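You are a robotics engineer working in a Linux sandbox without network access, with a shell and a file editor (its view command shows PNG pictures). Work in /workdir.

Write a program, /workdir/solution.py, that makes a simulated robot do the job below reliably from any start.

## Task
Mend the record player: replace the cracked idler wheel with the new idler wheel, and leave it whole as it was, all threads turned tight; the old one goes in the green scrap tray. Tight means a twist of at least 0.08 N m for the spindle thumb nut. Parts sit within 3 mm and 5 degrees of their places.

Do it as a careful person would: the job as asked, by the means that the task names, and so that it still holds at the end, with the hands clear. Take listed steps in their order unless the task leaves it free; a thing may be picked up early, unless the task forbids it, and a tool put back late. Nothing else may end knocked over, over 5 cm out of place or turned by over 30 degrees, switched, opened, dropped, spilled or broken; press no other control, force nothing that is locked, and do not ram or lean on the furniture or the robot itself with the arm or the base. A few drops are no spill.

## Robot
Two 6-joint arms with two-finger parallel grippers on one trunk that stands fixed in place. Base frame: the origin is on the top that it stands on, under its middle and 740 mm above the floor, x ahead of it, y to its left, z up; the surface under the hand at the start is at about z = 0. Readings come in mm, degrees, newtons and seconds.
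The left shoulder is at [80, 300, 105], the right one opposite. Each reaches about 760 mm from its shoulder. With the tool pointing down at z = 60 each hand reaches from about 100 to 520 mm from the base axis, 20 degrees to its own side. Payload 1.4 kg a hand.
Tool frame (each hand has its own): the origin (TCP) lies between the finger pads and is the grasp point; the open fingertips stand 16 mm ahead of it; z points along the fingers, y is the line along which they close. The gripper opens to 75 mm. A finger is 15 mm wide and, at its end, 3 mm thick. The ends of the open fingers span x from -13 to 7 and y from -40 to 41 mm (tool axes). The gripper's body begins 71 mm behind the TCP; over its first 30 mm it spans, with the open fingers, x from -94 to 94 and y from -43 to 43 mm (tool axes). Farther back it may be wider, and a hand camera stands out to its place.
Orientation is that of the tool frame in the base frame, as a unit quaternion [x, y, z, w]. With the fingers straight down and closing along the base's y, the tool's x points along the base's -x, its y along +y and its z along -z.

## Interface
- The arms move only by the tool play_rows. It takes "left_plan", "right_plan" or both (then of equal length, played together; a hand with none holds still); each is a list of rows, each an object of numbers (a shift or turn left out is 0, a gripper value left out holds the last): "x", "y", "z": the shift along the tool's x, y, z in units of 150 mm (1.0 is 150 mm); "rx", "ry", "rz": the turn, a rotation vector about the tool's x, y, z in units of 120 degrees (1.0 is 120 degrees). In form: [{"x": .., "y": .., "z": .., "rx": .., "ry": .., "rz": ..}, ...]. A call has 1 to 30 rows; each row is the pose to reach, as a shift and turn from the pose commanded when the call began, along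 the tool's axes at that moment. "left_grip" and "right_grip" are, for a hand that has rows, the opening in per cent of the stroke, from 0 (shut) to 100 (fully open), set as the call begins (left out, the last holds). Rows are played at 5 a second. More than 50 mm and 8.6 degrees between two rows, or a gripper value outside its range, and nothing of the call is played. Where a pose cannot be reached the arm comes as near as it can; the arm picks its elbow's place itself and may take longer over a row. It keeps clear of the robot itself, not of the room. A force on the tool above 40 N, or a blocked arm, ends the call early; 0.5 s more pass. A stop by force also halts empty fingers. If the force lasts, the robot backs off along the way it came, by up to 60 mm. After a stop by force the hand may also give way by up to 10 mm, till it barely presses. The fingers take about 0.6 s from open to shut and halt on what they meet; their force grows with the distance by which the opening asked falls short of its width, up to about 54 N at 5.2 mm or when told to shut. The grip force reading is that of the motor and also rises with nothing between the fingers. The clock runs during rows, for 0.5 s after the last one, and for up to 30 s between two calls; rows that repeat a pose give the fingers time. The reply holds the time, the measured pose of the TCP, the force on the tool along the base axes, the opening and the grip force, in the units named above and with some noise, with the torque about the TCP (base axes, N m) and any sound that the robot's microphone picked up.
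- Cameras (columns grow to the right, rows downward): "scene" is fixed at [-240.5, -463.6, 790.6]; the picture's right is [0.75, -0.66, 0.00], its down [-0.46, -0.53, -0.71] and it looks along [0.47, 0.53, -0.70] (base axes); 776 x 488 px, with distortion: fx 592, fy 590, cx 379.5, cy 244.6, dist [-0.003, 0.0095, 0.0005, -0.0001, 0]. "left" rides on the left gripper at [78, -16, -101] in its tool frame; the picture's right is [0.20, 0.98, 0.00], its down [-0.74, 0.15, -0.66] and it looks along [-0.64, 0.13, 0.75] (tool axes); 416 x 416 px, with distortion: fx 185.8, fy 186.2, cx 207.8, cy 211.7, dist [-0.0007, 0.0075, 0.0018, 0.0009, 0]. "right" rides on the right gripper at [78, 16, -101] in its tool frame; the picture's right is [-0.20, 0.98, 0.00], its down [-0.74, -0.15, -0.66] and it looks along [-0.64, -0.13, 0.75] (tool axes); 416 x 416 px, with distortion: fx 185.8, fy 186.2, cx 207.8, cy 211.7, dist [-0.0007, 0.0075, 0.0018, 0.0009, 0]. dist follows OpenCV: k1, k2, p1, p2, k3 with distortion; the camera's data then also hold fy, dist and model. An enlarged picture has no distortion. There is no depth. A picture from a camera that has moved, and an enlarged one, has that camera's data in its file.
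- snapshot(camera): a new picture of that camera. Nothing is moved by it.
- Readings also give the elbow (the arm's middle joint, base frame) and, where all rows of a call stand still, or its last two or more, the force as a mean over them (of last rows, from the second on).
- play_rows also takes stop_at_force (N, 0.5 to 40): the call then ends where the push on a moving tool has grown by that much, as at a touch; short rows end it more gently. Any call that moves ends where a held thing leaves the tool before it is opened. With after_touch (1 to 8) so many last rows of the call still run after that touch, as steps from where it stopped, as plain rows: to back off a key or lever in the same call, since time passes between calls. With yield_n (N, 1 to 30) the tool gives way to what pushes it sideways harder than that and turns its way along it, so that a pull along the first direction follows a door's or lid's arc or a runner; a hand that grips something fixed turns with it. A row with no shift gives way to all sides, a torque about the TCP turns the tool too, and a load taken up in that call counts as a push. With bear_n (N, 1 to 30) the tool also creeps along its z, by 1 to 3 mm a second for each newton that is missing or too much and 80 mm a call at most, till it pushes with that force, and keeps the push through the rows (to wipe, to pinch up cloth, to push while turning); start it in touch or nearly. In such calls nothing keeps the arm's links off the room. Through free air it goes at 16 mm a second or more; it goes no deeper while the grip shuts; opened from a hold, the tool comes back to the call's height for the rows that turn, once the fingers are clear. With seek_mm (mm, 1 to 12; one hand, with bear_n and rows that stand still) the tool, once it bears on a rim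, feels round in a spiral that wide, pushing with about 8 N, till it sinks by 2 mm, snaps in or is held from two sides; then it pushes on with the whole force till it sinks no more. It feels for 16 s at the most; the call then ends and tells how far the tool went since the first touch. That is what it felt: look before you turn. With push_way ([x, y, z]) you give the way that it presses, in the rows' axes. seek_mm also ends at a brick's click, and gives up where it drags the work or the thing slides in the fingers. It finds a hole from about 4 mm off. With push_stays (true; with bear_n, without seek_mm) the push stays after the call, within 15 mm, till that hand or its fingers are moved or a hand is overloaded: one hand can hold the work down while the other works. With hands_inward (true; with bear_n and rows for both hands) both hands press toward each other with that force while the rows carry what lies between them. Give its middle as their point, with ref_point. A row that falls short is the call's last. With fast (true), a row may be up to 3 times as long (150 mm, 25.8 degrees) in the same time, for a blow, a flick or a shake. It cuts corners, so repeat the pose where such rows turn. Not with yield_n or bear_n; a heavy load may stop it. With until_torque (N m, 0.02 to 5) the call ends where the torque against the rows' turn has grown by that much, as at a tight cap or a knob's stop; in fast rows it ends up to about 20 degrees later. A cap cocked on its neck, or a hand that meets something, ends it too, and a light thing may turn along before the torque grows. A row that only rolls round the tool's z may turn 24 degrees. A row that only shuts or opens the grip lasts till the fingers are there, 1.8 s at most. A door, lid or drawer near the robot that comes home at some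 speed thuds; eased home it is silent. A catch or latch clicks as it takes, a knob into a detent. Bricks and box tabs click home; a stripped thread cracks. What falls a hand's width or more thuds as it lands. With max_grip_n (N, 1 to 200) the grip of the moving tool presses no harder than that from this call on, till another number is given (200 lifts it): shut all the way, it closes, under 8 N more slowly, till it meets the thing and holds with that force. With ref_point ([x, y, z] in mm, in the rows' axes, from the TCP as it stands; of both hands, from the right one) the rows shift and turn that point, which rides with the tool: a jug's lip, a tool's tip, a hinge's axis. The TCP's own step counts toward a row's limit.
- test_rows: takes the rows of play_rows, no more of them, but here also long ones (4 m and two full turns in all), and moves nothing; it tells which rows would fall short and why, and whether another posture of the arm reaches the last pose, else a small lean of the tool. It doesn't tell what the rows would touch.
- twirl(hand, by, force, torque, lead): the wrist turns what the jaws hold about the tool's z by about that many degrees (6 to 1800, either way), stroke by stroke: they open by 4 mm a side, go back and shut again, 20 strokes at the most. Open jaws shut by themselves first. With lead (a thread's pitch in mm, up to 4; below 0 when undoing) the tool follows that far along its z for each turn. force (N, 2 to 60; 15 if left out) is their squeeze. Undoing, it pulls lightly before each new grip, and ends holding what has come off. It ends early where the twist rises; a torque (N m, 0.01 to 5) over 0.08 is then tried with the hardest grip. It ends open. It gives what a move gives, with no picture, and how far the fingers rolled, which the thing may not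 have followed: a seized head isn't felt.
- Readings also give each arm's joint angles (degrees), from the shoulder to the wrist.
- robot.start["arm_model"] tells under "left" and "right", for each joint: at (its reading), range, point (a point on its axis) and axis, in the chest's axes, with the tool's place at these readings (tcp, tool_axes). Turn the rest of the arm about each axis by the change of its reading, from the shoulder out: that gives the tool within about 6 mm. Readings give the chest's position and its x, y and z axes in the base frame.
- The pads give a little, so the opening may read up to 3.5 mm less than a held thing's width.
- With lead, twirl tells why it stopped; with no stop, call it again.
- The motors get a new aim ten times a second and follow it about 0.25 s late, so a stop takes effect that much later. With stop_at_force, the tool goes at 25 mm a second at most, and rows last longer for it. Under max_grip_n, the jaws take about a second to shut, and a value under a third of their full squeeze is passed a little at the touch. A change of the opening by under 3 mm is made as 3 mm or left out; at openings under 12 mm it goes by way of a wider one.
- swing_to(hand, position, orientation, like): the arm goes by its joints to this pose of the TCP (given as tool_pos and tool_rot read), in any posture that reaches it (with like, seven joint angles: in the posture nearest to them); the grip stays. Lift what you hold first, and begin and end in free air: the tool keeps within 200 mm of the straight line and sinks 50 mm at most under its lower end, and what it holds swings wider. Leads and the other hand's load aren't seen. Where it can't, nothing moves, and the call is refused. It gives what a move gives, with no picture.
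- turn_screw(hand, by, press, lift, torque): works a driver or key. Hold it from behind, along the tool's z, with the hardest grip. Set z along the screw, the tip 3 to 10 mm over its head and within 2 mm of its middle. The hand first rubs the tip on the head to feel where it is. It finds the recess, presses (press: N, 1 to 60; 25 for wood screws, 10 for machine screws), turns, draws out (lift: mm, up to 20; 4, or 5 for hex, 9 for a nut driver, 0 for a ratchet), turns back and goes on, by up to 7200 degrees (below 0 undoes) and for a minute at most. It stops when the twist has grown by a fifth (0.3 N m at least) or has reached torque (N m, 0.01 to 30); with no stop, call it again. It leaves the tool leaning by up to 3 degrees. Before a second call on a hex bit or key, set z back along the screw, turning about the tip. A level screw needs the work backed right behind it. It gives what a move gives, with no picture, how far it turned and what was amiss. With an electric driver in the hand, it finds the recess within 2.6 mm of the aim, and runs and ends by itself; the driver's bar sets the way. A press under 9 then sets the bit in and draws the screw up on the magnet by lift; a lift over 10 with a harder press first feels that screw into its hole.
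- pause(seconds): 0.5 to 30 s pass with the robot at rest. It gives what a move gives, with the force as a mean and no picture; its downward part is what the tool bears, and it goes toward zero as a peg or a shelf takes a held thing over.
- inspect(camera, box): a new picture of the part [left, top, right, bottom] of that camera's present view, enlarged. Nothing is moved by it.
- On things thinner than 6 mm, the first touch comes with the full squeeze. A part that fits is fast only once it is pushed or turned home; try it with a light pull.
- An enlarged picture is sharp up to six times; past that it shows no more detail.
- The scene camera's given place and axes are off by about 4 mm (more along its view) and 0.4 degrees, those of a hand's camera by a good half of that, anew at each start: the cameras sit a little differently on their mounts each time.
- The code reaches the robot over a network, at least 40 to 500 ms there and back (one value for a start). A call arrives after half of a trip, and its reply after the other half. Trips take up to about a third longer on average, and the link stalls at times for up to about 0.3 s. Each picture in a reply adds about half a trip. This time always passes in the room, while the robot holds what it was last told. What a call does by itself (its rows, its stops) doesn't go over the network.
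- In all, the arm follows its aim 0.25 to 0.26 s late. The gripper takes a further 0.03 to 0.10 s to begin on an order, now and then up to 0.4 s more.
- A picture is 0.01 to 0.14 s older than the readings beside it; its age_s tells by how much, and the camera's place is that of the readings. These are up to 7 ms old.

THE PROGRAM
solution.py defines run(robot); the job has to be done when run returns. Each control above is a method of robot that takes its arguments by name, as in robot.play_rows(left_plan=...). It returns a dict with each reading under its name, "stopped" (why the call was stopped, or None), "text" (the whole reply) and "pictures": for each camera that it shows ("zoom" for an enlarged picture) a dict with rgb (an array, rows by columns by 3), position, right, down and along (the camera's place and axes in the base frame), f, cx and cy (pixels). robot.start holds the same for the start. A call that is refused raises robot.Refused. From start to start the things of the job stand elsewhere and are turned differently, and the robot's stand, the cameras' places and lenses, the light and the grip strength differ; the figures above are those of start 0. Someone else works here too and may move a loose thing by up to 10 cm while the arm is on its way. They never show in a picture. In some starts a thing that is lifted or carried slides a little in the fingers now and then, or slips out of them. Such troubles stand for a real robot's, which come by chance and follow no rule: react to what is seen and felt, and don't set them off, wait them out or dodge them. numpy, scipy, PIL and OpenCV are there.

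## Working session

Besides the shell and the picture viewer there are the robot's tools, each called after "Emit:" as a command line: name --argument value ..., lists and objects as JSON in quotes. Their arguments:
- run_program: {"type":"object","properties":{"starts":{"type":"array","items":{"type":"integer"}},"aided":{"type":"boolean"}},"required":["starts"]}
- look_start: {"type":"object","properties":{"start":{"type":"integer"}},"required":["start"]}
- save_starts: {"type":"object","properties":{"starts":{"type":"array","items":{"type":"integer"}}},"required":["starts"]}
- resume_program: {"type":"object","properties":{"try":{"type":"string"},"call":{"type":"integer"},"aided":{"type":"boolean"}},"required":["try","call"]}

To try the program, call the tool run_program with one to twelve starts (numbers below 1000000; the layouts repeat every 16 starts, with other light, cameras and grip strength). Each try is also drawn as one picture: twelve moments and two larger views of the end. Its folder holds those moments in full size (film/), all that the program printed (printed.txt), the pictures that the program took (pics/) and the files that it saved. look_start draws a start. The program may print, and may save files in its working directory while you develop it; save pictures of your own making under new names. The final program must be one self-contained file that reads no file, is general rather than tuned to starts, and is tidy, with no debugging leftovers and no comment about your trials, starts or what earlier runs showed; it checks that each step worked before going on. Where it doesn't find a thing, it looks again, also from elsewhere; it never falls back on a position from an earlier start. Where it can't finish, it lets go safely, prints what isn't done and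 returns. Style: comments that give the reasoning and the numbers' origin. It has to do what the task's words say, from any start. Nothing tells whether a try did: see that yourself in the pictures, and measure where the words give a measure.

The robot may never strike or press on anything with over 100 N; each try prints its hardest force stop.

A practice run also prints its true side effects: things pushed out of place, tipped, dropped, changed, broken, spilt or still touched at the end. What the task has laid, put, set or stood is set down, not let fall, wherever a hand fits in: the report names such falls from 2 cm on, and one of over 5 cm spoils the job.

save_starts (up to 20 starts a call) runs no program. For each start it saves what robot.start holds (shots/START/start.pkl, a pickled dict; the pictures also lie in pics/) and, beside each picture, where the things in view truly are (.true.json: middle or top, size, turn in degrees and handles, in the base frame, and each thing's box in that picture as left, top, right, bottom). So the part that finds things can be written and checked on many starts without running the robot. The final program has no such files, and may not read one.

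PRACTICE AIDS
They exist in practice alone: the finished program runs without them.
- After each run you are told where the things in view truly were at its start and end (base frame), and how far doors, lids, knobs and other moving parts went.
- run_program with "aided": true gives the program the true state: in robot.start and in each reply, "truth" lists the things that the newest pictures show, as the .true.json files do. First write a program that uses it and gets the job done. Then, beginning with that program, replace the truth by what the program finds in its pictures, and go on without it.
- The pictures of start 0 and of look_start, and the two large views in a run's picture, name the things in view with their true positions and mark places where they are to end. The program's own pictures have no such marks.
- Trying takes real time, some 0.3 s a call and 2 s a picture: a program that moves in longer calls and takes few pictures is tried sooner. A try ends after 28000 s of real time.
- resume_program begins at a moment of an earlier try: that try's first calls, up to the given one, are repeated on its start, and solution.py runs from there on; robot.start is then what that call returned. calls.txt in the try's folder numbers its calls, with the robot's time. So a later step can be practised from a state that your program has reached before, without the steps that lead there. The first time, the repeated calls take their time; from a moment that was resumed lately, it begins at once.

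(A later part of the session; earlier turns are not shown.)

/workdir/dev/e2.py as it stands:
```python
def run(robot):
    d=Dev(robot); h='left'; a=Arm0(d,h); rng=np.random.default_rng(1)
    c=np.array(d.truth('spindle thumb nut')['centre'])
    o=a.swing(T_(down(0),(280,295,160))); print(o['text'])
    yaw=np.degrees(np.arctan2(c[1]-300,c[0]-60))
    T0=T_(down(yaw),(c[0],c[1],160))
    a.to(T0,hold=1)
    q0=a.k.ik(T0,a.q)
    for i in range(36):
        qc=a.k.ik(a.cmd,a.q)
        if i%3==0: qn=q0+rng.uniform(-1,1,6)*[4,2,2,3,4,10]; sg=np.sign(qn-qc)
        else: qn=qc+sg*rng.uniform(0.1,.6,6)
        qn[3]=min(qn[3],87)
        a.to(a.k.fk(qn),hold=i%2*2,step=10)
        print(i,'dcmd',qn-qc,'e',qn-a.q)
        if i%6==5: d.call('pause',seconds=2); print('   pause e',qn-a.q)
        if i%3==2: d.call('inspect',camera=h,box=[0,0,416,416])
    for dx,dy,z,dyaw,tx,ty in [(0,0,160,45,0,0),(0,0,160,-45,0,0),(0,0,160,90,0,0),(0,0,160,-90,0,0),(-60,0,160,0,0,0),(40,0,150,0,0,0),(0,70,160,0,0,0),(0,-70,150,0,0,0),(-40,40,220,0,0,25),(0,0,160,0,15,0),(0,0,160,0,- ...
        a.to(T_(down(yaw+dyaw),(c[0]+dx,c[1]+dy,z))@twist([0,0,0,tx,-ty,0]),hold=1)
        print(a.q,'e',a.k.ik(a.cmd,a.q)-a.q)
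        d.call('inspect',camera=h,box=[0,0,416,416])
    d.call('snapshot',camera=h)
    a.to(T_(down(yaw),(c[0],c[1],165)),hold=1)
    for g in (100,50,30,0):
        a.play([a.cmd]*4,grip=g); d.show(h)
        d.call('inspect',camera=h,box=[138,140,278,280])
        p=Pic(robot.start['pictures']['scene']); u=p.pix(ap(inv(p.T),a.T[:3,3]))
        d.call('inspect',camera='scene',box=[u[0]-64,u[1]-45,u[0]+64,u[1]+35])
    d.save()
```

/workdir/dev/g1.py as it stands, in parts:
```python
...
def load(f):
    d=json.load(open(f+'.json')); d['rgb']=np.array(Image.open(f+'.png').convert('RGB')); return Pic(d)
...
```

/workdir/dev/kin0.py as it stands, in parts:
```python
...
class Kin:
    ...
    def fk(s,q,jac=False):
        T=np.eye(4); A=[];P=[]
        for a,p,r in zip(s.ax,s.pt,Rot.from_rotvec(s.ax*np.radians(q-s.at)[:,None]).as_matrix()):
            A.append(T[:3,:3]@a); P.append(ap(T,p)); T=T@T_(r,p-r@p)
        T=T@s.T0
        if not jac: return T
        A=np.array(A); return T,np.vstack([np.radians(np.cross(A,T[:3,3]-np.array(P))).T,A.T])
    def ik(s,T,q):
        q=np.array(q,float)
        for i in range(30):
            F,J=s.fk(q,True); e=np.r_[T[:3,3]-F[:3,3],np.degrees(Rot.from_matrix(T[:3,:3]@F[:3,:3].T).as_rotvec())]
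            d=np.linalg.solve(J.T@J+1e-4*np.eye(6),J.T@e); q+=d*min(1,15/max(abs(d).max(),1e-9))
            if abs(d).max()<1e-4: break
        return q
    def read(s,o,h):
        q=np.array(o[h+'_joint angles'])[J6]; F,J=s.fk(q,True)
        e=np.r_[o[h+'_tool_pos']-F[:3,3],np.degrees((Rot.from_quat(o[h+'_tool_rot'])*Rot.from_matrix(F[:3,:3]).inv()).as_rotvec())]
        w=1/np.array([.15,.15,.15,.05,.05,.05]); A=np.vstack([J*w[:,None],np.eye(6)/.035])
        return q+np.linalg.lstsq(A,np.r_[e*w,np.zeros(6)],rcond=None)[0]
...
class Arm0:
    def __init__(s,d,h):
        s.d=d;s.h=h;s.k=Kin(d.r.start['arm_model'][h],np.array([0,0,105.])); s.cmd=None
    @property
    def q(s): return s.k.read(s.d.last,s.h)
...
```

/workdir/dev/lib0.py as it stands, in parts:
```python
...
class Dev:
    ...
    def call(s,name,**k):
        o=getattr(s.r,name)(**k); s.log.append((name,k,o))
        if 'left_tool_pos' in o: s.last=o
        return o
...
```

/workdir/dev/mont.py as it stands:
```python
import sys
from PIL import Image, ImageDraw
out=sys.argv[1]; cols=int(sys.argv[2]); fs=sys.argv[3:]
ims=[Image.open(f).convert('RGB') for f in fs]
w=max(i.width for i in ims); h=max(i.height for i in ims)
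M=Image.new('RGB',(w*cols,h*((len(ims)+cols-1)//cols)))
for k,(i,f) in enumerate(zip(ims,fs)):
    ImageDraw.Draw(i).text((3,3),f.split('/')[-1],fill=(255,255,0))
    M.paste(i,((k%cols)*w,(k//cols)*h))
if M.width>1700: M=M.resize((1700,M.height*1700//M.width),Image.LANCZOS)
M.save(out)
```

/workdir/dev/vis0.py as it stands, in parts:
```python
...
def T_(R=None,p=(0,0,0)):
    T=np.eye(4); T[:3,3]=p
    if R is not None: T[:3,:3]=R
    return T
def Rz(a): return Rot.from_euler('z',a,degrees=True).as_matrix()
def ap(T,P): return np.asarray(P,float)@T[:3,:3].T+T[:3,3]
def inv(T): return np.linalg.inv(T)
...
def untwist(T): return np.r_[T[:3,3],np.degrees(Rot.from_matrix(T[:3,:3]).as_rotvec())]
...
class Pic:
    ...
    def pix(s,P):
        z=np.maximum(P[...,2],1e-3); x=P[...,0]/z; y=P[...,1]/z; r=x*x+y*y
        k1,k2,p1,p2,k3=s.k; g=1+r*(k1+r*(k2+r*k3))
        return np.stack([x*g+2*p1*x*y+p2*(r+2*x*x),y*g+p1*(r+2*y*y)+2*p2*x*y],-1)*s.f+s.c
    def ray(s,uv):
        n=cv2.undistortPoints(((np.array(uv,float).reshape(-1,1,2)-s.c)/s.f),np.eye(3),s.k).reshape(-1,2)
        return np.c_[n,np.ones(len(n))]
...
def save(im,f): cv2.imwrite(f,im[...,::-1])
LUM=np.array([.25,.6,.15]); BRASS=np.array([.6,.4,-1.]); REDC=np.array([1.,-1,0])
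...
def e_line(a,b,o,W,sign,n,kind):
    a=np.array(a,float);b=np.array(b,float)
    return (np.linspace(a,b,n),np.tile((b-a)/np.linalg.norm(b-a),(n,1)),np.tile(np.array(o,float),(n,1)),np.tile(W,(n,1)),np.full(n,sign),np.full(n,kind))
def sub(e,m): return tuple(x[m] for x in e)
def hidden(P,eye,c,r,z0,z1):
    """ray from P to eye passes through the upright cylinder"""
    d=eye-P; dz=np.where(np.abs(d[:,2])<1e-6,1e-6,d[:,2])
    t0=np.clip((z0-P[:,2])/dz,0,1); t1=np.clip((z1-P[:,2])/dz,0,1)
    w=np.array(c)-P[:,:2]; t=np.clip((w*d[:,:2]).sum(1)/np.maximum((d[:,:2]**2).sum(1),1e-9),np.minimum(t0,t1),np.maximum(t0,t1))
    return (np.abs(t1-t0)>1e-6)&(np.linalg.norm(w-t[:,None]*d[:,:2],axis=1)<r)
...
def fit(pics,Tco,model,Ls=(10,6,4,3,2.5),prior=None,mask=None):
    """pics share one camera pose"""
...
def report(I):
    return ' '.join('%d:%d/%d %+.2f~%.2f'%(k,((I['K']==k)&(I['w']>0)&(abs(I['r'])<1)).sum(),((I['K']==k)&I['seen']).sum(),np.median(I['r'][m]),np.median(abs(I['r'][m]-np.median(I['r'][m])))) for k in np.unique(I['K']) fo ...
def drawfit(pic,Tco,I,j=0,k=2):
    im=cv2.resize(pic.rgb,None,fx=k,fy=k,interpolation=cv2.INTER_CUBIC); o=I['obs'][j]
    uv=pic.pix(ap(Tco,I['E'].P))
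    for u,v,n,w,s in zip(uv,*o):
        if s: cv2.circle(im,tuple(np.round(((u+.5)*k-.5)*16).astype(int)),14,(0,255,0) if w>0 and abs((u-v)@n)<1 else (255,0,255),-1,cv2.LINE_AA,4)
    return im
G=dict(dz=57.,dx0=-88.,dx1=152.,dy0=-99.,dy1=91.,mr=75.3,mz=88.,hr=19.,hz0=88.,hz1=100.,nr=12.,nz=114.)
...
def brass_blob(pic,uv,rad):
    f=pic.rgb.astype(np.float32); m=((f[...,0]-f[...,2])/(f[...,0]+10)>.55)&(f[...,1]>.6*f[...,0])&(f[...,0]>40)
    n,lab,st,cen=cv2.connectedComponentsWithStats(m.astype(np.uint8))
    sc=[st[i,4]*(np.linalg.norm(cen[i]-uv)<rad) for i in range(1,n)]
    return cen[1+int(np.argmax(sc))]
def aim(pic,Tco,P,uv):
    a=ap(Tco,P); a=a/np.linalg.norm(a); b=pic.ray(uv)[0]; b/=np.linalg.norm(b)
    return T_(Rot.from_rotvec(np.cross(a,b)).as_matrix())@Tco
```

Emit:
run_program --starts '[0,9,15]' --aided true

```text
start 0: the program ran to its end; ended at 113 s after 97 calls; force stops 0; side effects: none; picture: runs/004_start0/film.png
truly, at the start (base frame, mm): portable record player middle [259.0, 67.0, 56.0], turned -96.0 degrees; new idler wheel middle [135.0, -215.0, 5.0], turned -92.0 degrees; turntable platter middle [266.0, 98.0, 82.0], turned -96.0 degrees; spindle thumb nut middle [266.0, 98.0, 108.0], turned -96.0 degrees; scrap top [263.0, -175.0, 4.0], turned -90.0 degrees; tent card middle [428.0, -400.0, 25.0], turned -90.0 degrees; green scrap tray middle [263.0, -175.0, 11.0], turned -90.0 degrees; finished oil lamp middle [448.0, -520.0, 111.0], turned -120.0 degrees; shade ring middle [208.0, -390.0, 5.0], turned -70.0 degrees; leaflet middle [521.0, 51.0, 133.0], turned -92.0 degrees
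truly, at the end (base frame, mm): portable record player middle [259.0, 67.0, 56.0], turned -96.0 degrees; new idler wheel middle [135.0, -215.0, 5.0], turned -92.0 degrees; turntable platter middle [266.0, 98.0, 82.0], turned -96.0 degrees; spindle thumb nut middle [266.0, 98.0, 108.0], turned -96.0 degrees; scrap top [263.0, -175.0, 4.0], turned -90.0 degrees; tent card middle [428.0, -400.0, 25.0], turned -90.0 degrees; green scrap tray middle [263.0, -175.0, 11.0], turned -90.0 degrees; finished oil lamp middle [448.0, -520.0, 111.0], turned -120.0 degrees; shade ring middle [208.0, -390.0, 5.0], turned -70.0 degrees; leaflet middle [521.0, 51.0, 133.0], turned -92.0 degrees
.26  0.52 -0.4   0.79  0.55]
[39.16 12.53 83.41 84.28 90.42 38.43] e [-0.28 -1.27  0.81  0.25 -0.41  1.02]
[ 49.67  12.24  83.73  84.34  90.33 -38.65] e [ 0.33 -0.98  0.49  0.19 -0.33 -0.79]
[36.11  6.2  90.81 84.02 90.43 80.41] e [-0.34 -1.48  0.91 -0.45 -0.43  0.93]
!! None ['left hand out of reach, approached as far as the arm can: row 7 (row 7: joint 6 at its end (1 is at the shoulder); short by 1.0 mm and 6.0 degrees)']
[ 36.01  -0.23  97.3   83.6   90.39 116.69] e [ 17.1    4.94  -5.57  -0.04  -0.39 161.98]
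!! None ['left hand out of reach, approached as far as the arm can: row 1 (row 1: joint 6 at its end (1 is at the shoulder); short by 3.0 mm and 5.0 degrees)']
[ 35.91  -0.22  97.28  83.69  90.4  116.69] e [  16.79    5.12   -5.75   -0.11   -0.4  -108.43]
[ 26.4  -21.1  115.98  84.38  90.3  108.39] e [  13.61   41.69  -41.49    0.55   -0.31 -112.82]
!! None ['left hand out of reach, approached as far as the arm can: row 2 (row 2: joint 6 at its end (1 is at the shoulder); short by 11.0 mm and 0.0 degrees)']
[ 35.79 -21.   116.    84.82  90.09 116.11] e [  -1.34   24.84  -23.33   -1.33   -0.09 -126.1 ]
[  4.95  -3.72 104.91  79.91  90.39  87.16] e [ 46.95  30.1  -38.67   7.48  -0.39 -79.69]
!! None ['left hand out of reach, approached as far as the arm can: row 3 (row 3: joint 4 at its end (1 is at the shoulder); short by 20.0 mm and 3.0 degrees)']
[ 19.42  -4.78 100.27  86.97  97.41 100.37] e [  24.88  -13.13   -1.99  -12.34   -7.47 -100.5 ]
[ -8.31 -16.68 131.82  55.29  71.61  77.8 ] e [ 45.38  31.6  -50.82  30.77   3.52 -85.43]
[ -3.88   9.62 108.23  79.8   77.14  74.39] e [ 55.71   5.3  -27.24   6.26  27.73 -66.75]
[  3.32  -5.78 117.69  69.08  87.89  84.52] e [ 41.12   5.55 -21.56   0.02   2.12 -84.51]
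[ -4.58  -3.16 123.02  63.42  75.29  77.  ] e [ 49.02  16.51 -36.79  17.    14.71 -76.99]
 t 105.2 [290.2 238.5  92.6] z [ -2.81 -15.49 -55.1 ] yaw 81.8 F [-0.5, -0.9, -0.9] T [0.05, -0.02, 0.0] w 75.0 0.1 q [-5.9, -3.2, 0.0, 119.4, 68.3, 74.7, 75.2] None
 t 107.6 [289.3 238.2  92.9] z [ -3.04 -15.39 -55.11] yaw 81.8 F [-0.1, -0.6, -1.2] T [0.07, -0.02, 0.01] w 38.0 0.1 q [-5.9, -3.2, 0.0, 119.4, 68.6, 74.7, 75.2] None
 t 109.9 [289.7 238.9  92.9] z [ -2.97 -15.47 -55.09] yaw 81.8 F [1.5, -1.1, -1.6] T [0.06, -0.01, 0.03] w 23.1 0.1 q [-6.0, -3.2, 0.0, 119.4, 68.5, 74.7, 75.2] None
 t 112.2 [289.8 238.9  93. ] z [ -2.81 -15.49 -55.1 ] yaw 81.8 F [1.9, -0.5, -0.8] T [0.05, -0.01, 0.02] w 0.0 41.5 q [-6.0, -3.3, 0.0, 119.4, 68.5, 74.7, 75.2] None

start 9: the program ran to its end; ended at 146 s after 97 calls; force stops 0; side effects: none; picture: runs/004_start9/film.png
truly, at the start (base frame, mm): portable record player middle [230.0, 65.0, 56.0], turned -59.0 degrees; new idler wheel middle [142.0, -203.0, 5.0], turned -107.0 degrees; turntable platter middle [217.0, 95.0, 82.0], turned -59.0 degrees; spindle thumb nut middle [217.0, 95.0, 108.0], turned -59.0 degrees; scrap top [263.0, -175.0, 4.0], turned -90.0 degrees; tent card middle [428.0, -400.0, 25.0], turned -90.0 degrees; green scrap tray middle [263.0, -175.0, 11.0], turned -90.0 degrees; finished oil lamp middle [448.0, -520.0, 111.0], turned -120.0 degrees; leaflet middle [522.0, 83.0, 133.0], turned -91.0 degrees; shade ring middle [208.0, -390.0, 5.0], turned -70.0 degrees
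truly, at the end (base frame, mm): portable record player middle [230.0, 65.0, 56.0], turned -59.0 degrees; new idler wheel middle [142.0, -203.0, 5.0], turned -107.0 degrees; turntable platter middle [217.0, 95.0, 82.0], turned -59.0 degrees; spindle thumb nut middle [217.0, 95.0, 108.0], turned -59.0 degrees; scrap top [263.0, -175.0, 4.0], turned -90.0 degrees; tent card middle [428.0, -400.0, 25.0], turned -90.0 degrees; green scrap tray middle [263.0, -175.0, 11.0], turned -90.0 degrees; finished oil lamp middle [448.0, -520.0, 111.0], turned -120.0 degrees; shade ring middle [208.0, -390.0, 5.0], turned -70.0 degrees; leaflet middle [522.0, 83.0, 133.0], turned -91.0 degrees; china lamp font middle [178.0, -580.0, 48.0], turned -90.0 degrees

28 dcmd [ 0.2  -0.59  0.48 -0.28 -0.42  0.29] e [ 0.37 -0.61  0.64 -0.53 -0.63  0.3 ]
29 dcmd [ 0.29 -0.35  0.11 -0.35 -0.59  0.24] e [ 0.24 -0.86  0.29 -0.44 -0.83  0.07]
   pause e [ 0.16 -0.86  0.28 -0.45 -0.84  0.08]
30 dcmd [  0.49  -0.06  -1.84   4.2   -2.02 -13.28] e [ 0.22 -0.92 -1.05  0.76 -0.86 -1.43]
31 dcmd [ 0.6  -0.23 -0.52  0.4  -0.5  -0.42] e [ 0.53 -1.06 -0.81  0.24 -0.68 -0.66]
32 dcmd [ 0.28 -0.48 -0.11  0.32 -0.29 -0.34] e [ 0.43 -0.83 -0.93  0.45 -0.78 -0.66]
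33 dcmd [-5.85 -0.17  2.05 -3.83  6.99  6.79] e [-0.32 -0.78  0.54 -0.4   0.71  0.58]
34 dcmd [-0.53 -0.47  0.4  -0.24  0.49  0.23] e [-0.35 -0.99  0.51 -0.42  0.73  0.52]
35 dcmd [-0.14 -0.58  0.37 -0.49  0.36  0.41] e [-0.52 -1.06  0.77 -0.63  0.5   0.13]
   pause e [-0.5  -1.03  0.71 -0.61  0.49  0.13]
[46.87  5.47 91.4  83.12 90.69 38.22] e [-0.46 -0.95  0.53  0.44 -0.69  0.64]
[ 58.32   5.52  91.29  83.39  90.58 -38.  ] e [ 0.38 -1.    0.64  0.17 -0.58 -0.86]
[43.37 -1.   97.88 83.27 90.56 79.53] e [-0.5  -0.82  0.54  0.12 -0.56  0.79]
[ 62.03  -1.06  98.01  83.3   90.46 -79.73] e [ 0.19 -0.76  0.41  0.1  -0.46 -0.59]
[63.19  0.7  96.29 83.29 90.39  9.3 ] e [-0.48 -0.77  0.41  0.08 -0.39  0.86]
[47.22 11.51 86.29 82.48 90.45 -5.09] e [-0.22  1.04 -1.36  0.04 -0.46 -0.46]
[ 43.21  -3.8  100.22  83.13  90.49  -9.28] e [-0.45 -0.53  0.57  0.41 -0.49 -0.51]
[59.01 18.91 76.77 83.76 90.39  6.08] e [ 0.32  1.22 -1.67  1.01 -0.4   0.71]
[ 55.73 -23.87 101.31  77.08  90.68   2.89] e [-0.7   0.09  0.43 -0.02  0.36 -0.65]
[44.82  7.52 90.22 84.1  75.91 -7.9 ] e [-0.37  0.62 -1.03  0.73 -0.76 -0.48]
[ 60.4    7.19  90.22  84.19 103.8    7.59] e [ 0.26  0.95 -1.03  0.64  1.04  0.79]
[ 53.22  -6.32 101.66  70.3   90.99   0.66] e [-0.67 -0.45  0.58 -0.78 -1.   -0.66]
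[53.1   5.68 95.57 78.51 90.82  0.5 ] e [-0.56  0.91 -1.37  0.69 -0.82 -0.5 ]
 t 135.1 [215.6  96.9 165.2] z [  1.02   0.01 -57.29] yaw -52.5 F [-2.0, 2.3, -1.8] T [0.03, -0.05, 0.04] w 74.9 0.1 q [53.0, 6.1, 0.0, 88.9, 84.4, 90.8, 0.4] None
 t 138.2 [215.6  96.9 165.4] z [  0.92   0.06 -57.29] yaw -52.5 F [-2.1, 1.7, -2.2] T [0.04, -0.01, 0.03] w 38.0 0.1 q [53.0, 6.1, 0.0, 88.9, 84.5, 90.8, 0.4] None
 t 141.4 [215.8  97.  165.5] z [  0.92   0.06 -57.29] yaw -52.5 F [-2.0, 2.2, -2.2] T [-0.01, -0.05, 0.02] w 23.1 0.0 q [52.9, 6.1, 0.0, 88.8, 84.5, 90.7, 0.4] None
 t 144.6 [215.9  96.8 165.6] z [  0.87  -0.05 -57.29] yaw -52.5 F [-2.1, 2.0, -0.6] T [0.04, -0.03, 0.03] w 0.0 44.0 q [52.9, 6.2, 0.0, 88.8, 84.5, 90.7, 0.4] None

start 15: the program ran to its end; ended at 98 s after 97 calls; force stops 0; side effects: none; picture: runs/004_start15/film.png
truly, at the start (base frame, mm): portable record player middle [219.0, 57.0, 56.0], turned -112.0 degrees; new idler wheel middle [166.0, -204.0, 5.0], turned -120.0 degrees; turntable platter middle [235.0, 85.0, 82.0], turned -112.0 degrees; spindle thumb nut middle [235.0, 85.0, 108.0], turned -112.0 degrees; scrap top [263.0, -175.0, 4.0], turned -90.0 degrees; tent card middle [428.0, -400.0, 25.0], turned -90.0 degrees; green scrap tray middle [263.0, -175.0, 11.0], turned -90.0 degrees; finished oil lamp middle [448.0, -520.0, 111.0], turned -120.0 degrees; shade ring middle [208.0, -390.0, 5.0], turned -70.0 degrees; leaflet middle [512.0, 39.0, 133.0], turned -93.0 degrees
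truly, at the end (base frame, mm): portable record player middle [219.0, 57.0, 56.0], turned -112.0 degrees; new idler wheel middle [166.0, -204.0, 5.0], turned -120.0 degrees; turntable platter middle [235.0, 85.0, 82.0], turned -112.0 degrees; spindle thumb nut middle [235.0, 85.0, 108.0], turned -112.0 degrees; scrap top [263.0, -175.0, 4.0], turned -90.0 degrees; tent card middle [428.0, -400.0, 25.0], turned -90.0 degrees; green scrap tray middle [263.0, -175.0, 11.0], turned -90.0 degrees; finished oil lamp middle [448.0, -520.0, 111.0], turned -120.0 degrees; shade ring middle [208.0, -390.0, 5.0], turned -70.0 degrees; leaflet middle [512.0, 39.0, 133.0], turned -93.0 degrees
0.39 -1.07  0.59 -0.59  0.6   0.44]
[45.59  9.72 86.84 83.82 90.73 38.59] e [-0.5  -0.99  0.37  0.25 -0.72  0.64]
[ 56.41   9.6   86.62  84.12  90.6  -38.26] e [ 0.22 -0.89  0.61 -0.05 -0.59 -0.96]
[42.11  3.42 93.51 84.1  90.7  80.2 ] e [-0.29 -1.15  0.82 -0.68 -0.7   0.77]
!! None ['left hand out of reach, approached as far as the arm can: row 7 (row 7: joint 6 at its end (1 is at the shoulder); short by 2.0 mm and 6.0 degrees)']
[ 42.38  -2.91  99.68  83.8   90.6  117.01] e [ 17.51   5.16  -5.34  -0.39  -0.59 162.02]
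!! None ['left hand out of reach, approached as far as the arm can: row 1 (row 1: joint 6 at its end (1 is at the shoulder); short by 2.0 mm and 5.0 degrees)']
[ 42.3   -2.94  99.7   83.8   90.6  117.38] e [  17.89    6.63   -6.86   -0.31   -0.59 -108.05]
[ 35.15 -24.51 117.59  86.38  90.49 111.13] e [  10.6    41.66  -38.49   -2.61   -0.49 -116.24]
!! None ['left hand out of reach, approached as far as the arm can: row 2 (row 2: joint 4, 6 at its end (1 is at the shoulder); short by 19.0 mm and 0.0 degrees)']
[ 41.58 -23.69 117.46  86.38  90.3  116.9 ] e [  -0.12   23.75  -20.89   -3.01   -0.3  -126.29]
[  6.78  -8.68 109.3   80.41  90.54  82.9 ] e [ 50.79  33.31 -40.51   6.18  -0.53 -76.18]
!! None ['left hand out of reach, approached as far as the arm can: row 3 (row 3: joint 4 at its end (1 is at the shoulder); short by 22.0 mm and 4.0 degrees)']
[ 21.84  -9.19 104.    87.2   96.91  96.66] e [ 30.75 -10.89  -4.36 -11.74  -6.17 -95.08]
[ -9.02 -20.4  134.09  58.7   70.2   70.69] e [ 52.25  32.77 -49.9   26.8    4.94 -78.59]
[ -2.21   5.34 113.5   79.7   78.    70.01] e [ 60.7    7.02 -29.31   5.8   26.87 -62.11]
[  4.31 -11.   122.1   69.89  87.3   79.78] e [ 46.55   8.34 -23.6   -0.72   2.7  -79.78]
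[ -3.62  -6.72 126.6   65.12  75.3   71.52] e [ 54.48  17.54 -37.28  14.76  14.7  -71.51]
 t 92.5 [262.6 236.1  91.4] z [ -4.65 -15.27 -55.03] yaw 75.9 F [-0.8, -0.6, -1.4] T [0.1, -0.01, 0.04] w 74.9 0.1 q [-5.4, -6.6, 0.0, 122.9, 70.0, 75.1, 69.6] None
 t 94.3 [262.7 236.2  91.6] z [ -4.65 -15.27 -55.03] yaw 75.9 F [-0.2, -0.1, -1.5] T [0.01, -0.03, 0.02] w 37.9 0.2 q [-5.4, -6.6, 0.0, 122.9, 70.1, 75.1, 69.5] None
 t 96.1 [262.8 236.3  91.7] z [ -4.65 -15.27 -55.03] yaw 75.9 F [0.5, -0.6, -1.2] T [0.07, -0.03, 0.03] w 23.0 0.1 q [-5.4, -6.7, 0.0, 122.9, 70.1, 75.1, 69.5] None
 t 97.9 [262.9 236.4  91.8] z [ -4.56 -15.21 -55.06] yaw 75.9 F [1.1, -1.1, -1.2] T [0.09, -0.05, 0.02] w 0.0 43.3 q [-5.5, -6.7, 0.0, 122.9, 70.1, 75.1, 69.5] None
```

```bash
cd /workdir; ls runs; d=$(ls -d runs/*start0 | tail -1); cat $d/printed.txt | tail -n +17
```

```text
002_start0
003_start0
004_start0
004_start15
004_start9
right_elbow: [196.0, -299.0, 342.1]
chest position: [-0.0, -0.1, 104.9]
chest axes: [[1.0, 0.0, 0.0], [0.0, 1.0, 0.0], [0.0, 0.0, 1.0]]
0 dcmd [ 0.09  1.8  -1.42  1.87 -1.51 -1.53] e [-0.17  0.69 -1.13  1.17 -0.71 -1.04]
1 dcmd [ 0.51  0.3  -0.37  0.   -0.48 -0.37] e [ 0.17  1.   -1.47  0.9  -0.57 -0.8 ]
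2 dcmd [ 0.26  0.49 -0.25  0.   -0.17 -0.3 ] e [ 0.09  1.1  -1.34  0.91 -0.77 -0.71]
3 dcmd [-3.25 -3.55  3.05 -3.19  2.03 11.82] e [-0.42 -0.98  0.7  -0.99  0.67  0.51]
4 dcmd [-0.58 -0.46  0.37 -0.24  0.18  0.58] e [-0.39 -1.36  0.94 -0.83  0.47  0.62]
5 dcmd [-0.36 -0.16  0.41 -0.49  0.41  0.56] e [-0.16 -1.18  0.78 -0.63  0.79  0.77]
   pause e [-0.15 -1.15  0.71 -0.61  0.78  0.78]
6 dcmd [-0.37  1.69 -1.95 -0.58  0.66 -3.71] e [-0.26  0.38 -1.07 -0.51  0.74 -1.06]
7 dcmd [-0.4   0.23 -0.52 -0.35  0.36 -0.48] e [-0.34  0.62 -0.79 -0.54  0.68 -0.61]
8 dcmd [-0.17  0.51 -0.44 -0.49  0.2  -0.5 ] e [-0.3   0.54 -0.64 -0.66  0.59 -0.63]
9 dcmd [ 1.78 -2.53  2.55  5.35  1.33 -6.64] e [ 0.55 -1.02  0.4   0.68  0.7  -0.44]
10 dcmd [ 0.24 -0.1   0.42  0.    0.52 -0.24] e [ 0.7  -1.08  0.75  0.49  0.82 -0.22]
11 dcmd [ 0.21 -0.42  0.5   0.    0.18 -0.34] e [ 0.54 -1.    0.26  0.5   0.61 -0.23]
   pause e [ 0.5  -0.95  0.22  0.49  0.58 -0.21]
12 dcmd [ 5.18  1.89 -1.99 -4.73 -2.32  9.53] e [ 0.3   0.66 -0.66 -0.94 -0.5   0.78]
13 dcmd [ 0.51  0.54 -0.43 -0.22 -0.48  0.21] e [ 0.21  0.9  -0.97 -0.54 -0.6   0.21]
14 dcmd [ 0.52  0.13 -0.51 -0.18 -0.29  0.26] e [ 0.24  0.74 -1.07 -0.44 -0.68  0.22]
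15 dcmd [ -2.66  -1.65   0.17   0.29  -2.52 -10.42] e [-0.34 -0.93 -0.59 -0.2  -0.78 -0.59]
16 dcmd [-0.15 -0.42  0.29  0.46 -0.43 -0.32] e [-0.41 -1.32 -0.31  0.24 -0.82 -0.66]
17 dcmd [-0.53 -0.42  0.51  0.27 -0.37 -0.2 ] e [-0.31 -1.29  0.2   0.47 -0.59 -0.4 ]
   pause e [-0.31 -1.24  0.18  0.47 -0.59 -0.39]
18 dcmd [ 3.13  1.09 -1.35 -0.33  0.76  7.35] e [ 0.7  -0.14 -1.06  0.18  0.16  1.29]
19 dcmd [ 0.45  0.16 -0.29 -0.31  0.43  0.33] e [ 0.57 -0.01 -0.66 -0.13  0.49  0.81]
20 dcmd [ 0.39  0.52 -0.46 -0.28  0.32  0.28] e [ 0.41  0.55 -0.73 -0.34  0.73  0.85]
21 dcmd [-7.93 -0.84  0.86  2.04 -0.31 -4.34] e [-0.2  -0.48  0.27  0.73  0.33 -0.47]
22 dcmd [-0.59 -0.49  0.5   0.48 -0.4  -0.56] e [-0.19 -0.99  0.74  0.49 -0.02 -0.61]
23 dcmd [-0.44 -0.35  0.14  0.34 -0.21 -0.17] e [-0.44 -1.04  0.41  0.76 -0.22 -0.58]
   pause e [-0.42 -1.03  0.39  0.74 -0.22 -0.6 ]
24 dcmd [ 4.2   3.16 -0.59  1.9   2.31 -7.83] e [ 0.21  0.82 -0.22  0.73  0.58 -1.  ]
25 dcmd [ 0.58  0.3  -0.25  0.26  0.16 -0.47] e [ 0.44  0.93 -0.49  0.86  0.69 -0.36]
26 dcmd [ 0.19  0.3  -0.22 -0.    0.3  -0.59] e [ 0.25  0.46 -0.69  0.42  0.75 -0.69]
27 dcmd [ 0.18 -0.96  1.37 -3.02 -1.5  16.89] e [ 0.28 -0.44  0.61 -0.63 -0.52  0.51]
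28 dcmd [ 0.2  -0.59  0.48 -0.28 -0.42  0.29] e [ 0.39 -1.01  0.79 -0.69 -0.65  0.39]
29 dcmd [ 0.29 -0.35  0.11 -0.35 -0.59  0.24] e [ 0.45 -1.13  0.45 -0.35 -0.37  0.57]
   pause e [ 0.3  -1.1   0.39 -0.33 -0.42  0.55]
30 dcmd [  0.49  -0.06  -1.84   3.65  -2.02 -13.28] e [ 0.32 -1.16 -0.62  0.82 -0.77 -1.55]
31 dcmd [ 0.6  -0.23 -0.52  0.   -0.5  -0.42] e [ 0.34 -1.38 -0.8   0.47 -0.57 -0.46]
32 dcmd [ 0.28 -0.48 -0.11  0.   -0.29 -0.34] e [ 0.31 -0.86 -1.    0.59 -0.66 -0.58]
33 dcmd [-5.85 -0.17  2.05 -2.55  6.99  6.79] e [-0.37 -0.91  0.75 -0.63  0.64  0.34]
34 dcmd [-0.53 -0.47  0.4  -0.24  0.49  0.23] e [-0.42 -1.39  0.78 -0.68  0.75  0.45]
35 dcmd [-0.14 -0.58  0.37 -0.49  0.36  0.41] e [-0.27 -1.28  0.54 -0.45  0.78  0.53]
   pause e [-0.21 -1.26  0.52 -0.4   0.79  0.55]
[39.16 12.53 83.41 84.28 90.42 38.43] e [-0.28 -1.27  0.81  0.25 -0.41  1.02]
[ 49.67  12.24  83.73  84.34  90.33 -38.65] e [ 0.33 -0.98  0.49  0.19 -0.33 -0.79]
[36.11  6.2  90.81 84.02 90.43 80.41] e [-0.34 -1.48  0.91 -0.45 -0.43  0.93]
!! None ['left hand out of reach, approached as far as the arm can: row 7 (row 7: joint 6 at its end (1 is at the shoulder); short by 1.0 mm and 6.0 degrees)']
[ 36.01  -0.23  97.3   83.6   90.39 116.69] e [ 17.1    4.94  -5.57  -0.04  -0.39 161.98]
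!! None ['left hand out of reach, approached as far as the arm can: row 1 (row 1: joint 6 at its end (1 is at the shoulder); short by 3.0 mm and 5.0 degrees)']
[ 35.91  -0.22  97.28  83.69  90.4  116.69] e [  16.79    5.12   -5.75   -0.11   -0.4  -108.43]
[ 26.4  -21.1  115.98  84.38  90.3  108.39] e [  13.61   41.69  -41.49    0.55   -0.31 -112.82]
!! None ['left hand out of reach, approached as far as the arm can: row 2 (row 2: joint 6 at its end (1 is at the shoulder); short by 11.0 mm and 0.0 degrees)']
[ 35.79 -21.   116.    84.82  90.09 116.11] e [  -1.34   24.84  -23.33   -1.33   -0.09 -126.1 ]
[  4.95  -3.72 104.91  79.91  90.39  87.16] e [ 46.95  30.1  -38.67   7.48  -0.39 -79.69]
!! None ['left hand out of reach, approached as far as the arm can: row 3 (row 3: joint 4 at its end (1 is at the shoulder); short by 20.0 mm and 3.0 degrees)']
[ 19.42  -4.78 100.27  86.97  97.41 100.37] e [  24.88  -13.13   -1.99  -12.34   -7.47 -100.5 ]
[ -8.31 -16.68 131.82  55.29  71.61  77.8 ] e [ 45.38  31.6  -50.82  30.77   3.52 -85.43]
[ -3.88   9.62 108.23  79.8   77.14  74.39] e [ 55.71   5.3  -27.24   6.26  27.73 -66.75]
[  3.32  -5.78 117.69  69.08  87.89  84.52] e [ 41.12   5.55 -21.56   0.02   2.12 -84.51]
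[ -4.58  -3.16 123.02  63.42  75.29  77.  ] e [ 49.02  16.51 -36.79  17.    14.71 -76.99]
 t 105.2 [290.2 238.5  92.6] z [ -2.81 -15.49 -55.1 ] yaw 81.8 F [-0.5, -0.9, -0.9] T [0.05, -0.02, 0.0] w 75.0 0.1 q [-5.9, -3.2, 0.0, 119.4, 68.3, 74.7, 75.2] None
 t 107.6 [289.3 238.2  92.9] z [ -3.04 -15.39 -55.11] yaw 81.8 F [-0.1, -0.6, -1.2] T [0.07, -0.02, 0.01] w 38.0 0.1 q [-5.9, -3.2, 0.0, 119.4, 68.6, 74.7, 75.2] None
 t 109.9 [289.7 238.9  92.9] z [ -2.97 -15.47 -55.09] yaw 81.8 F [1.5, -1.1, -1.6] T [0.06, -0.01, 0.03] w 23.1 0.1 q [-6.0, -3.2, 0.0, 119.4, 68.5, 74.7, 75.2] None
 t 112.2 [289.8 238.9  93. ] z [ -2.81 -15.49 -55.1 ] yaw 81.8 F [1.9, -0.5, -0.8] T [0.05, -0.01, 0.02] w 0.0 41.5 q [-6.0, -3.3, 0.0, 119.4, 68.5, 74.7, 75.2] None
```

```bash
cd /workdir; cd runs/004_start9/pics; f=$(ls *zoom.png | tail -8); python3 /workdir/dev/mont.py /tmp/a.png 4 $(ls *zoom.png | tail -9 | head -1) $(echo $f | cut -d' ' -f1,5,7);  python3 /workdir/dev/mont.py /tmp/b.png 2 $(echo $f | cut -d' ' -f2,8)
```

```text
(no output)
```

View /tmp/a.png

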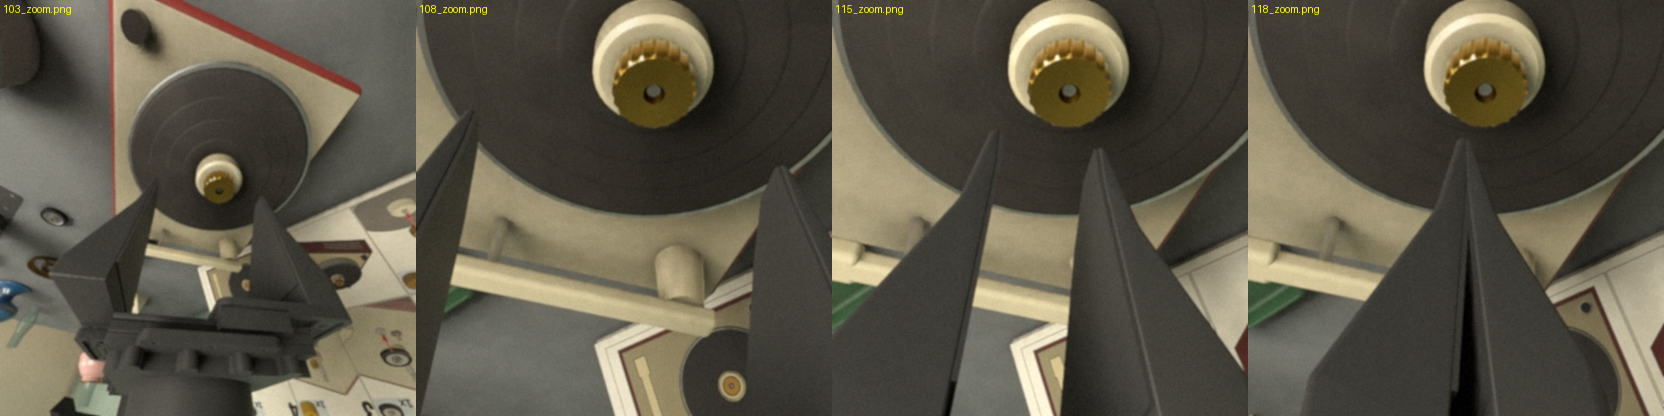

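View /tmp/b.png

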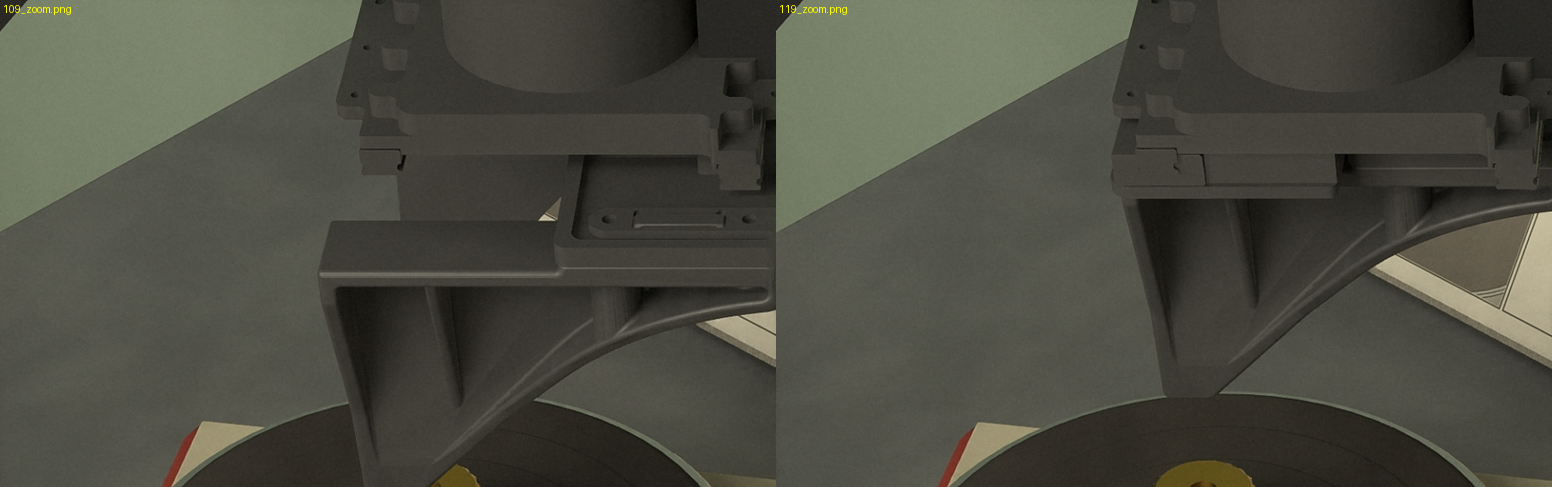

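```bash
cd /workdir; cat >> dev/vis0.py <<'E'
def behind_box(P,eye,lo,hi):
    d=eye-P; d=np.where(np.abs(d)<1e-9,1e-9,d); a=(np.array(lo)-P)/d; b=(np.array(hi)-P)/d
    return np.maximum(np.minimum(a,b).max(1),0)<np.minimum(np.maximum(a,b).min(1),1)
ARM=[((113,-92,80),(139,86,101)),((110,52,57),(142,84,85))]
def deck_edges(eye,G=G,platter=True):
    z=G['dz'];x0,x1,y0,y1=G['dx0'],G['dx1'],G['dy0'],G['dy1']
    es=[e_line((x0+4,y0,z),(x1-4,y0,z),(0,-1,0),LUM,1,80,0),e_line((x0+4,y1,z),(x1-4,y1,z),(0,1,0),LUM,1,80,1),
        e_line((x0,y0+4,z),(x0,y1-4,z),(-1,0,0),LUM,1,64,2),e_line((x1,y0+4,z),(x1,y1-4,z),(1,0,0),LUM,1,64,3)]
    if platter: es=[sub(e,~hidden(e[0],eye,(0,0),82,60,89)) for e in es]
    es=[sub(e,~(behind_box(e[0],eye,*ARM[0])|behind_box(e[0],eye,*ARM[1])|hidden(e[0],eye,(-70,-80),12,57,74))) for e in es]
    return es
from scipy.spatial import ConvexHull
def finger_hulls(w):
    out=[]
    for s in (1,-1):
        out.append(np.array([(x,s*(w/2+y),z) for z,xs,ys in ((18,(-9,9),(-2,4.5)),(-62,(-85,24),(-2,42)),(-75,(-85,24),(-2,42))) for x in xs for y in ys]))
    out.append(np.array([(x,y,z) for x in (-90,8) for y in (-52,52) for z in (-58,-150)]))
    return out
def finger_mask(Tct,w):
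    hs=[]
    for P in finger_hulls(w):
        Q=ap(Tct,P); hs.append(ConvexHull(Q[:,:2]/np.maximum(Q[:,2:],5)).equations)
    def m(Pc):
        n=np.c_[Pc[:,:2]/np.maximum(Pc[:,2:],1e-3),np.ones(len(Pc))]
        return ~np.any([(n@h.T<0).all(1) for h in hs],0)
    return m
E
cat > dev/g3.py <<'E'
exec(open('dev/lib0.py').read()+open('dev/vis0.py').read()+open('dev/kin0.py').read())
import sys
out={}
for s in (9,0,15):
    log=pickle.load(open(f'runs/004_start{s}/log.pkl','rb'))
    st=log[0][2]; k=Kin(st['arm_model']['left'],np.array([0,0,105.]))
    t=[t for t in st['truth'] if t['name']=='spindle thumb nut'][0]
    Tp=T_(Rz(t['yaw']),t['centre'][:2]+[0]); ims=[]; V=[]; err=np.eye(4)
    for n,kw,o in log:
        if 'left_tool_pos' in o: last=o
        if n=='inspect' and kw['box']==[0,0,416,416]:
            p=Pic(o['pictures']['zoom']); q=k.read(last,'left'); Tt=k.fk(q); Tct=inv(p.T)@Tt
            if abs(q[5])>90 or q[0]<25: continue
            Tco=inv(p.T)@Tp
            Tco=aim(p,Tco,(0,0,110),brass_blob(p,p.pix(ap(Tco,(0,0,110))),50))
            m=finger_mask(Tct,75)
            Tco,I=fit([p],Tco,whole,Ls=(14,10,6,4,3,2.5),mask=m)
            Ttrue=Tp@inv(Tco)@Tct
            print(s,q.round(0),untwist(inv(Tt)@Ttrue),report(I) if s==9 and len(V)%4==0 else ''); ims.append(drawfit(p,Tco,I,k=1))
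            V.append((p,q,Tct,Tco,I,k.ik(last['cmd'],q)-q if 'cmd' in last else None))
    out[s]=(Tp,k,V)
    if s==9:
        z=ims[13].copy(); U=np.mgrid[0:416:3,0:416:3].reshape(2,-1).T; mm=m(V[13][0].ray(U)); z[U[~mm,1],U[~mm,0]]=(255,255,0); ims[13]=z
        save(np.vstack([np.hstack(ims[13:17]),np.hstack(ims[20:24])]),'/tmp/a.png'); print(p.f,p.c,untwist(Tct))
pickle.dump(out,open('/tmp/views.pkl','wb'))
E
python3 dev/g3.py | cut -c1-230 | head -48
```

```text
9 [53.  9. 88. 87. 89. -1.] [-0.56 -6.7   3.29  1.19 -1.71 -0.36] 0:48/48 -0.03~0.07 1:18/18 -0.64~0.11 2:64/64 +0.01~0.05 4:94/99 +0.03~0.19 5:27/30 -0.00~0.16 6:8/17 -1.01~0.48 7:19/24 +0.44~0.30
9 [50.  7. 90. 82. 90. 10.] [ 2.25 -8.43  2.43  1.71 -1.21  0.09] 
9 [49.  7. 89. 81. 91.  7.] [ 2.24 -9.82  1.09  0.93 -1.36  0.14] 
9 [50.  6. 91. 87. 93. -1.] [-0.5  -7.22  3.43  1.68 -1.56 -0.45] 
9 [56.  6. 90. 81. 91.  9.] [ 1.55 -7.23  2.55  1.35 -1.25 -0.37] 0:52/52 -0.00~0.03 1:14/14 -0.45~0.08 2:44/44 +0.04~0.04 4:87/110 -0.00~0.23 5:30/30 -0.05~0.12 6:7/17 -1.14~0.25 7:16/24 -0.51~0.44
9 [54.  6. 90. 81. 88. -1.] [ 0.33 -8.58  2.58  1.08 -1.42 -0.01] 
9 [57.  6. 89. 81. 88.  6.] [ 1.37 -7.88  2.2   1.32 -1.2  -0.24] 
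9 [49.  6. 89. 83. 88.  1.] [ 0.72 -8.96  2.11  0.89 -1.45  0.09] 
9 [53.  8. 89. 86. 90. -7.] [-1.06 -7.66  2.9   0.94 -1.64 -0.45] 0:46/46 -0.02~0.04 1:11/20 -0.99~0.06 2:64/64 -0.01~0.04 4:99/101 +0.03~0.13 5:24/30 -0.12~0.08 6:7/17 -1.21~0.27 7:19/24 +0.27~0.23
9 [54.  8. 90. 82. 89.  9.] [ 1.65 -7.16  2.77  1.39 -1.3  -0.27] 
9 [55.  7. 88. 87. 86. -4.] [-0.93 -6.58  3.72  1.18 -1.62 -0.32] 
9 [49.  6. 89. 83. 93.  3.] [ 1.36 -9.25  2.31  1.39 -1.33  0.08] 
9 [47.  5. 91. 83. 91. 38.] [ 5.08 -7.25  1.22  2.05 -0.6  -0.04] 0:65/65 -0.04~0.06 1:27/27 -0.56~0.23 2:39/39 -0.01~0.06 4:93/102 +0.13~0.15 5:30/30 -0.03~0.05 6:2/17 -1.07~0.03 7:20/24 +0.13~0.47
9 [ 58.   6.  91.  83.  91. -38.] [-3.63 -5.78  3.42 -0.15 -1.7  -0.44] 
9 [43. -1. 98. 83. 91. 80.] [ 7.99 -3.38 -0.3   1.95  0.93  0.05] 
9 [ 62.  -1.  98.  83.  90. -80.] [-5.64 -2.43  2.51 -1.7  -1.43 -0.41] 
9 [63.  1. 96. 83. 90.  9.] [ 1.46 -8.93  2.19  1.99 -1.09  0.08] 0:80/80 +0.01~0.05 1:15/15 -0.04~0.07 2:64/64 -0.01~0.05 3:0/1 -1.30~0.00 4:96/97 +0.00~0.16 5:30/30 +0.34~0.29 6:8/9 -0.48~0.16
9 [47. 12. 86. 82. 90. -5.] [-0.2  -8.82  1.94  0.33 -1.16  0.35] 
9 [ 43.  -4. 100.  83.  90.  -9.] [-0.39 -6.63  2.9   1.2  -1.66  0.15] 
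9 [59. 19. 77. 84. 90.  6.] [ 0.42 -7.97  2.8   0.9  -1.5  -0.36] 
9 [ 56. -24. 101.  77.  91.   3.] [ 0.93 -8.5  -0.25  2.01 -1.35 -0.03] 0:75/75 +0.03~0.07 1:35/38 -0.09~0.13 2:48/48 +0.12~0.17 4:114/120 -0.10~0.29 5:30/30 +0.12~0.12 6:9/17 -0.86~0.50 7:22/24 -0.52~0.33
9 [45.  8. 90. 84. 76. -8.] [-0.23 -7.36  3.39  0.49 -1.77  0.39] 
9 [ 60.   7.  90.  84. 104.   8.] [ 1.31 -9.31  2.36  1.76 -1.17 -0.66] 
9 [ 53.  -6. 102.  70.  91.   1.] [ 1.48 -8.5   0.95  1.21 -1.46 -0.04] 
9 [53.  6. 96. 79. 91.  0.] [ 0.49 -8.58  2.77  1.04 -1.51 -0.08] 0:47/47 -0.03~0.04 1:14/16 -0.79~0.18 2:54/54 +0.04~0.05 4:90/97 +0.02~0.12 5:28/30 -0.06~0.04 6:7/15 -1.04~0.36 7:14/24 -0.44~0.67
[187.7 187.7] [207.8 212. ] [ -0.    -6.43 129.11  34.25  27.94 -74.69]
0 [45. 15. 80. 86. 89. -1.] [ 0.48  1.49 -1.59 -3.13 -1.03 -2.02] 
0 [41. 13. 82. 84. 90. 10.] [ 2.1  -1.26 -2.17 -2.69 -1.51 -1.51] 
0 [40. 14. 81. 82. 91.  7.] [ 2.77 -1.45 -2.95 -2.86 -1.61 -1.52] 
0 [42. 13. 83. 87. 93. -1.] [ 0.91  0.39 -2.25 -2.9  -1.03 -2.05] 
0 [48. 13. 81. 82. 91.  9.] [ 0.74  0.51 -1.73 -3.08 -1.16 -1.85] 
0 [46. 13. 81. 82. 88. -2.] [ 1.04 -0.88 -1.49 -3.22 -0.74 -1.61] 
0 [49. 13. 80. 82. 88.  5.] [ 0.75 -0.03 -1.85 -2.99 -0.99 -1.8 ] 
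0 [41. 13. 80. 84. 88.  1.] [ 1.73 -1.21 -1.92 -3.05 -0.99 -1.61] 
0 [45. 15. 80. 87. 90. -7.] [ 0.34  0.41 -2.07 -3.26 -0.73 -2.04] 
0 [46. 15. 81. 84. 89.  9.] [ 0.72  0.65 -0.85 -3.06 -1.2  -1.85] 
0 [47. 14. 80. 86. 86. -4.] [ 0.36  1.09 -1.   -3.27 -0.58 -1.97] 
0 [41. 13. 82. 84. 92.  2.] [ 1.91 -1.1  -2.74 -2.81 -1.06 -1.57] 
0 [39. 13. 83. 84. 90. 38.] [ 2.86 -1.36 -0.95 -1.82 -2.86 -1.48] 
0 [ 50.  12.  84.  84.  90. -39.] [ 0.32  1.42 -3.56 -3.75  1.72 -1.84] 
0 [36.  6. 91. 84. 90. 80.] [ 4.34 -0.32  0.    0.5  -3.43 -1.39] 
15 [51. 13. 83. 86. 88. -2.] [ 3.66 14.25  1.9   0.05  3.41  0.66] 
15 [48. 11. 85. 83. 90. 10.] [ 1.51 12.59  2.78 -0.22  3.63  1.24] 
15 [47. 11. 84. 82. 91.  7.] [ 2.93 11.58  2.48 -0.09  3.75  1.07] 
15 [48. 10. 86. 87. 93. -1.] [ 2.74 13.51  2.8   0.39  3.39  0.95] 
15 [55. 11. 84. 82. 91.  9.] [ 3.52 16.56  2.92 -0.45  3.92  1.  ] 
15 [52. 10. 84. 82. 88. -2.] [ 4.28 12.91  3.41  0.11  3.77  1.06] 
15 [55. 11. 83. 82. 88.  5.] [ 4.66 15.7   3.2  -0.14  3.9   0.83] 
```

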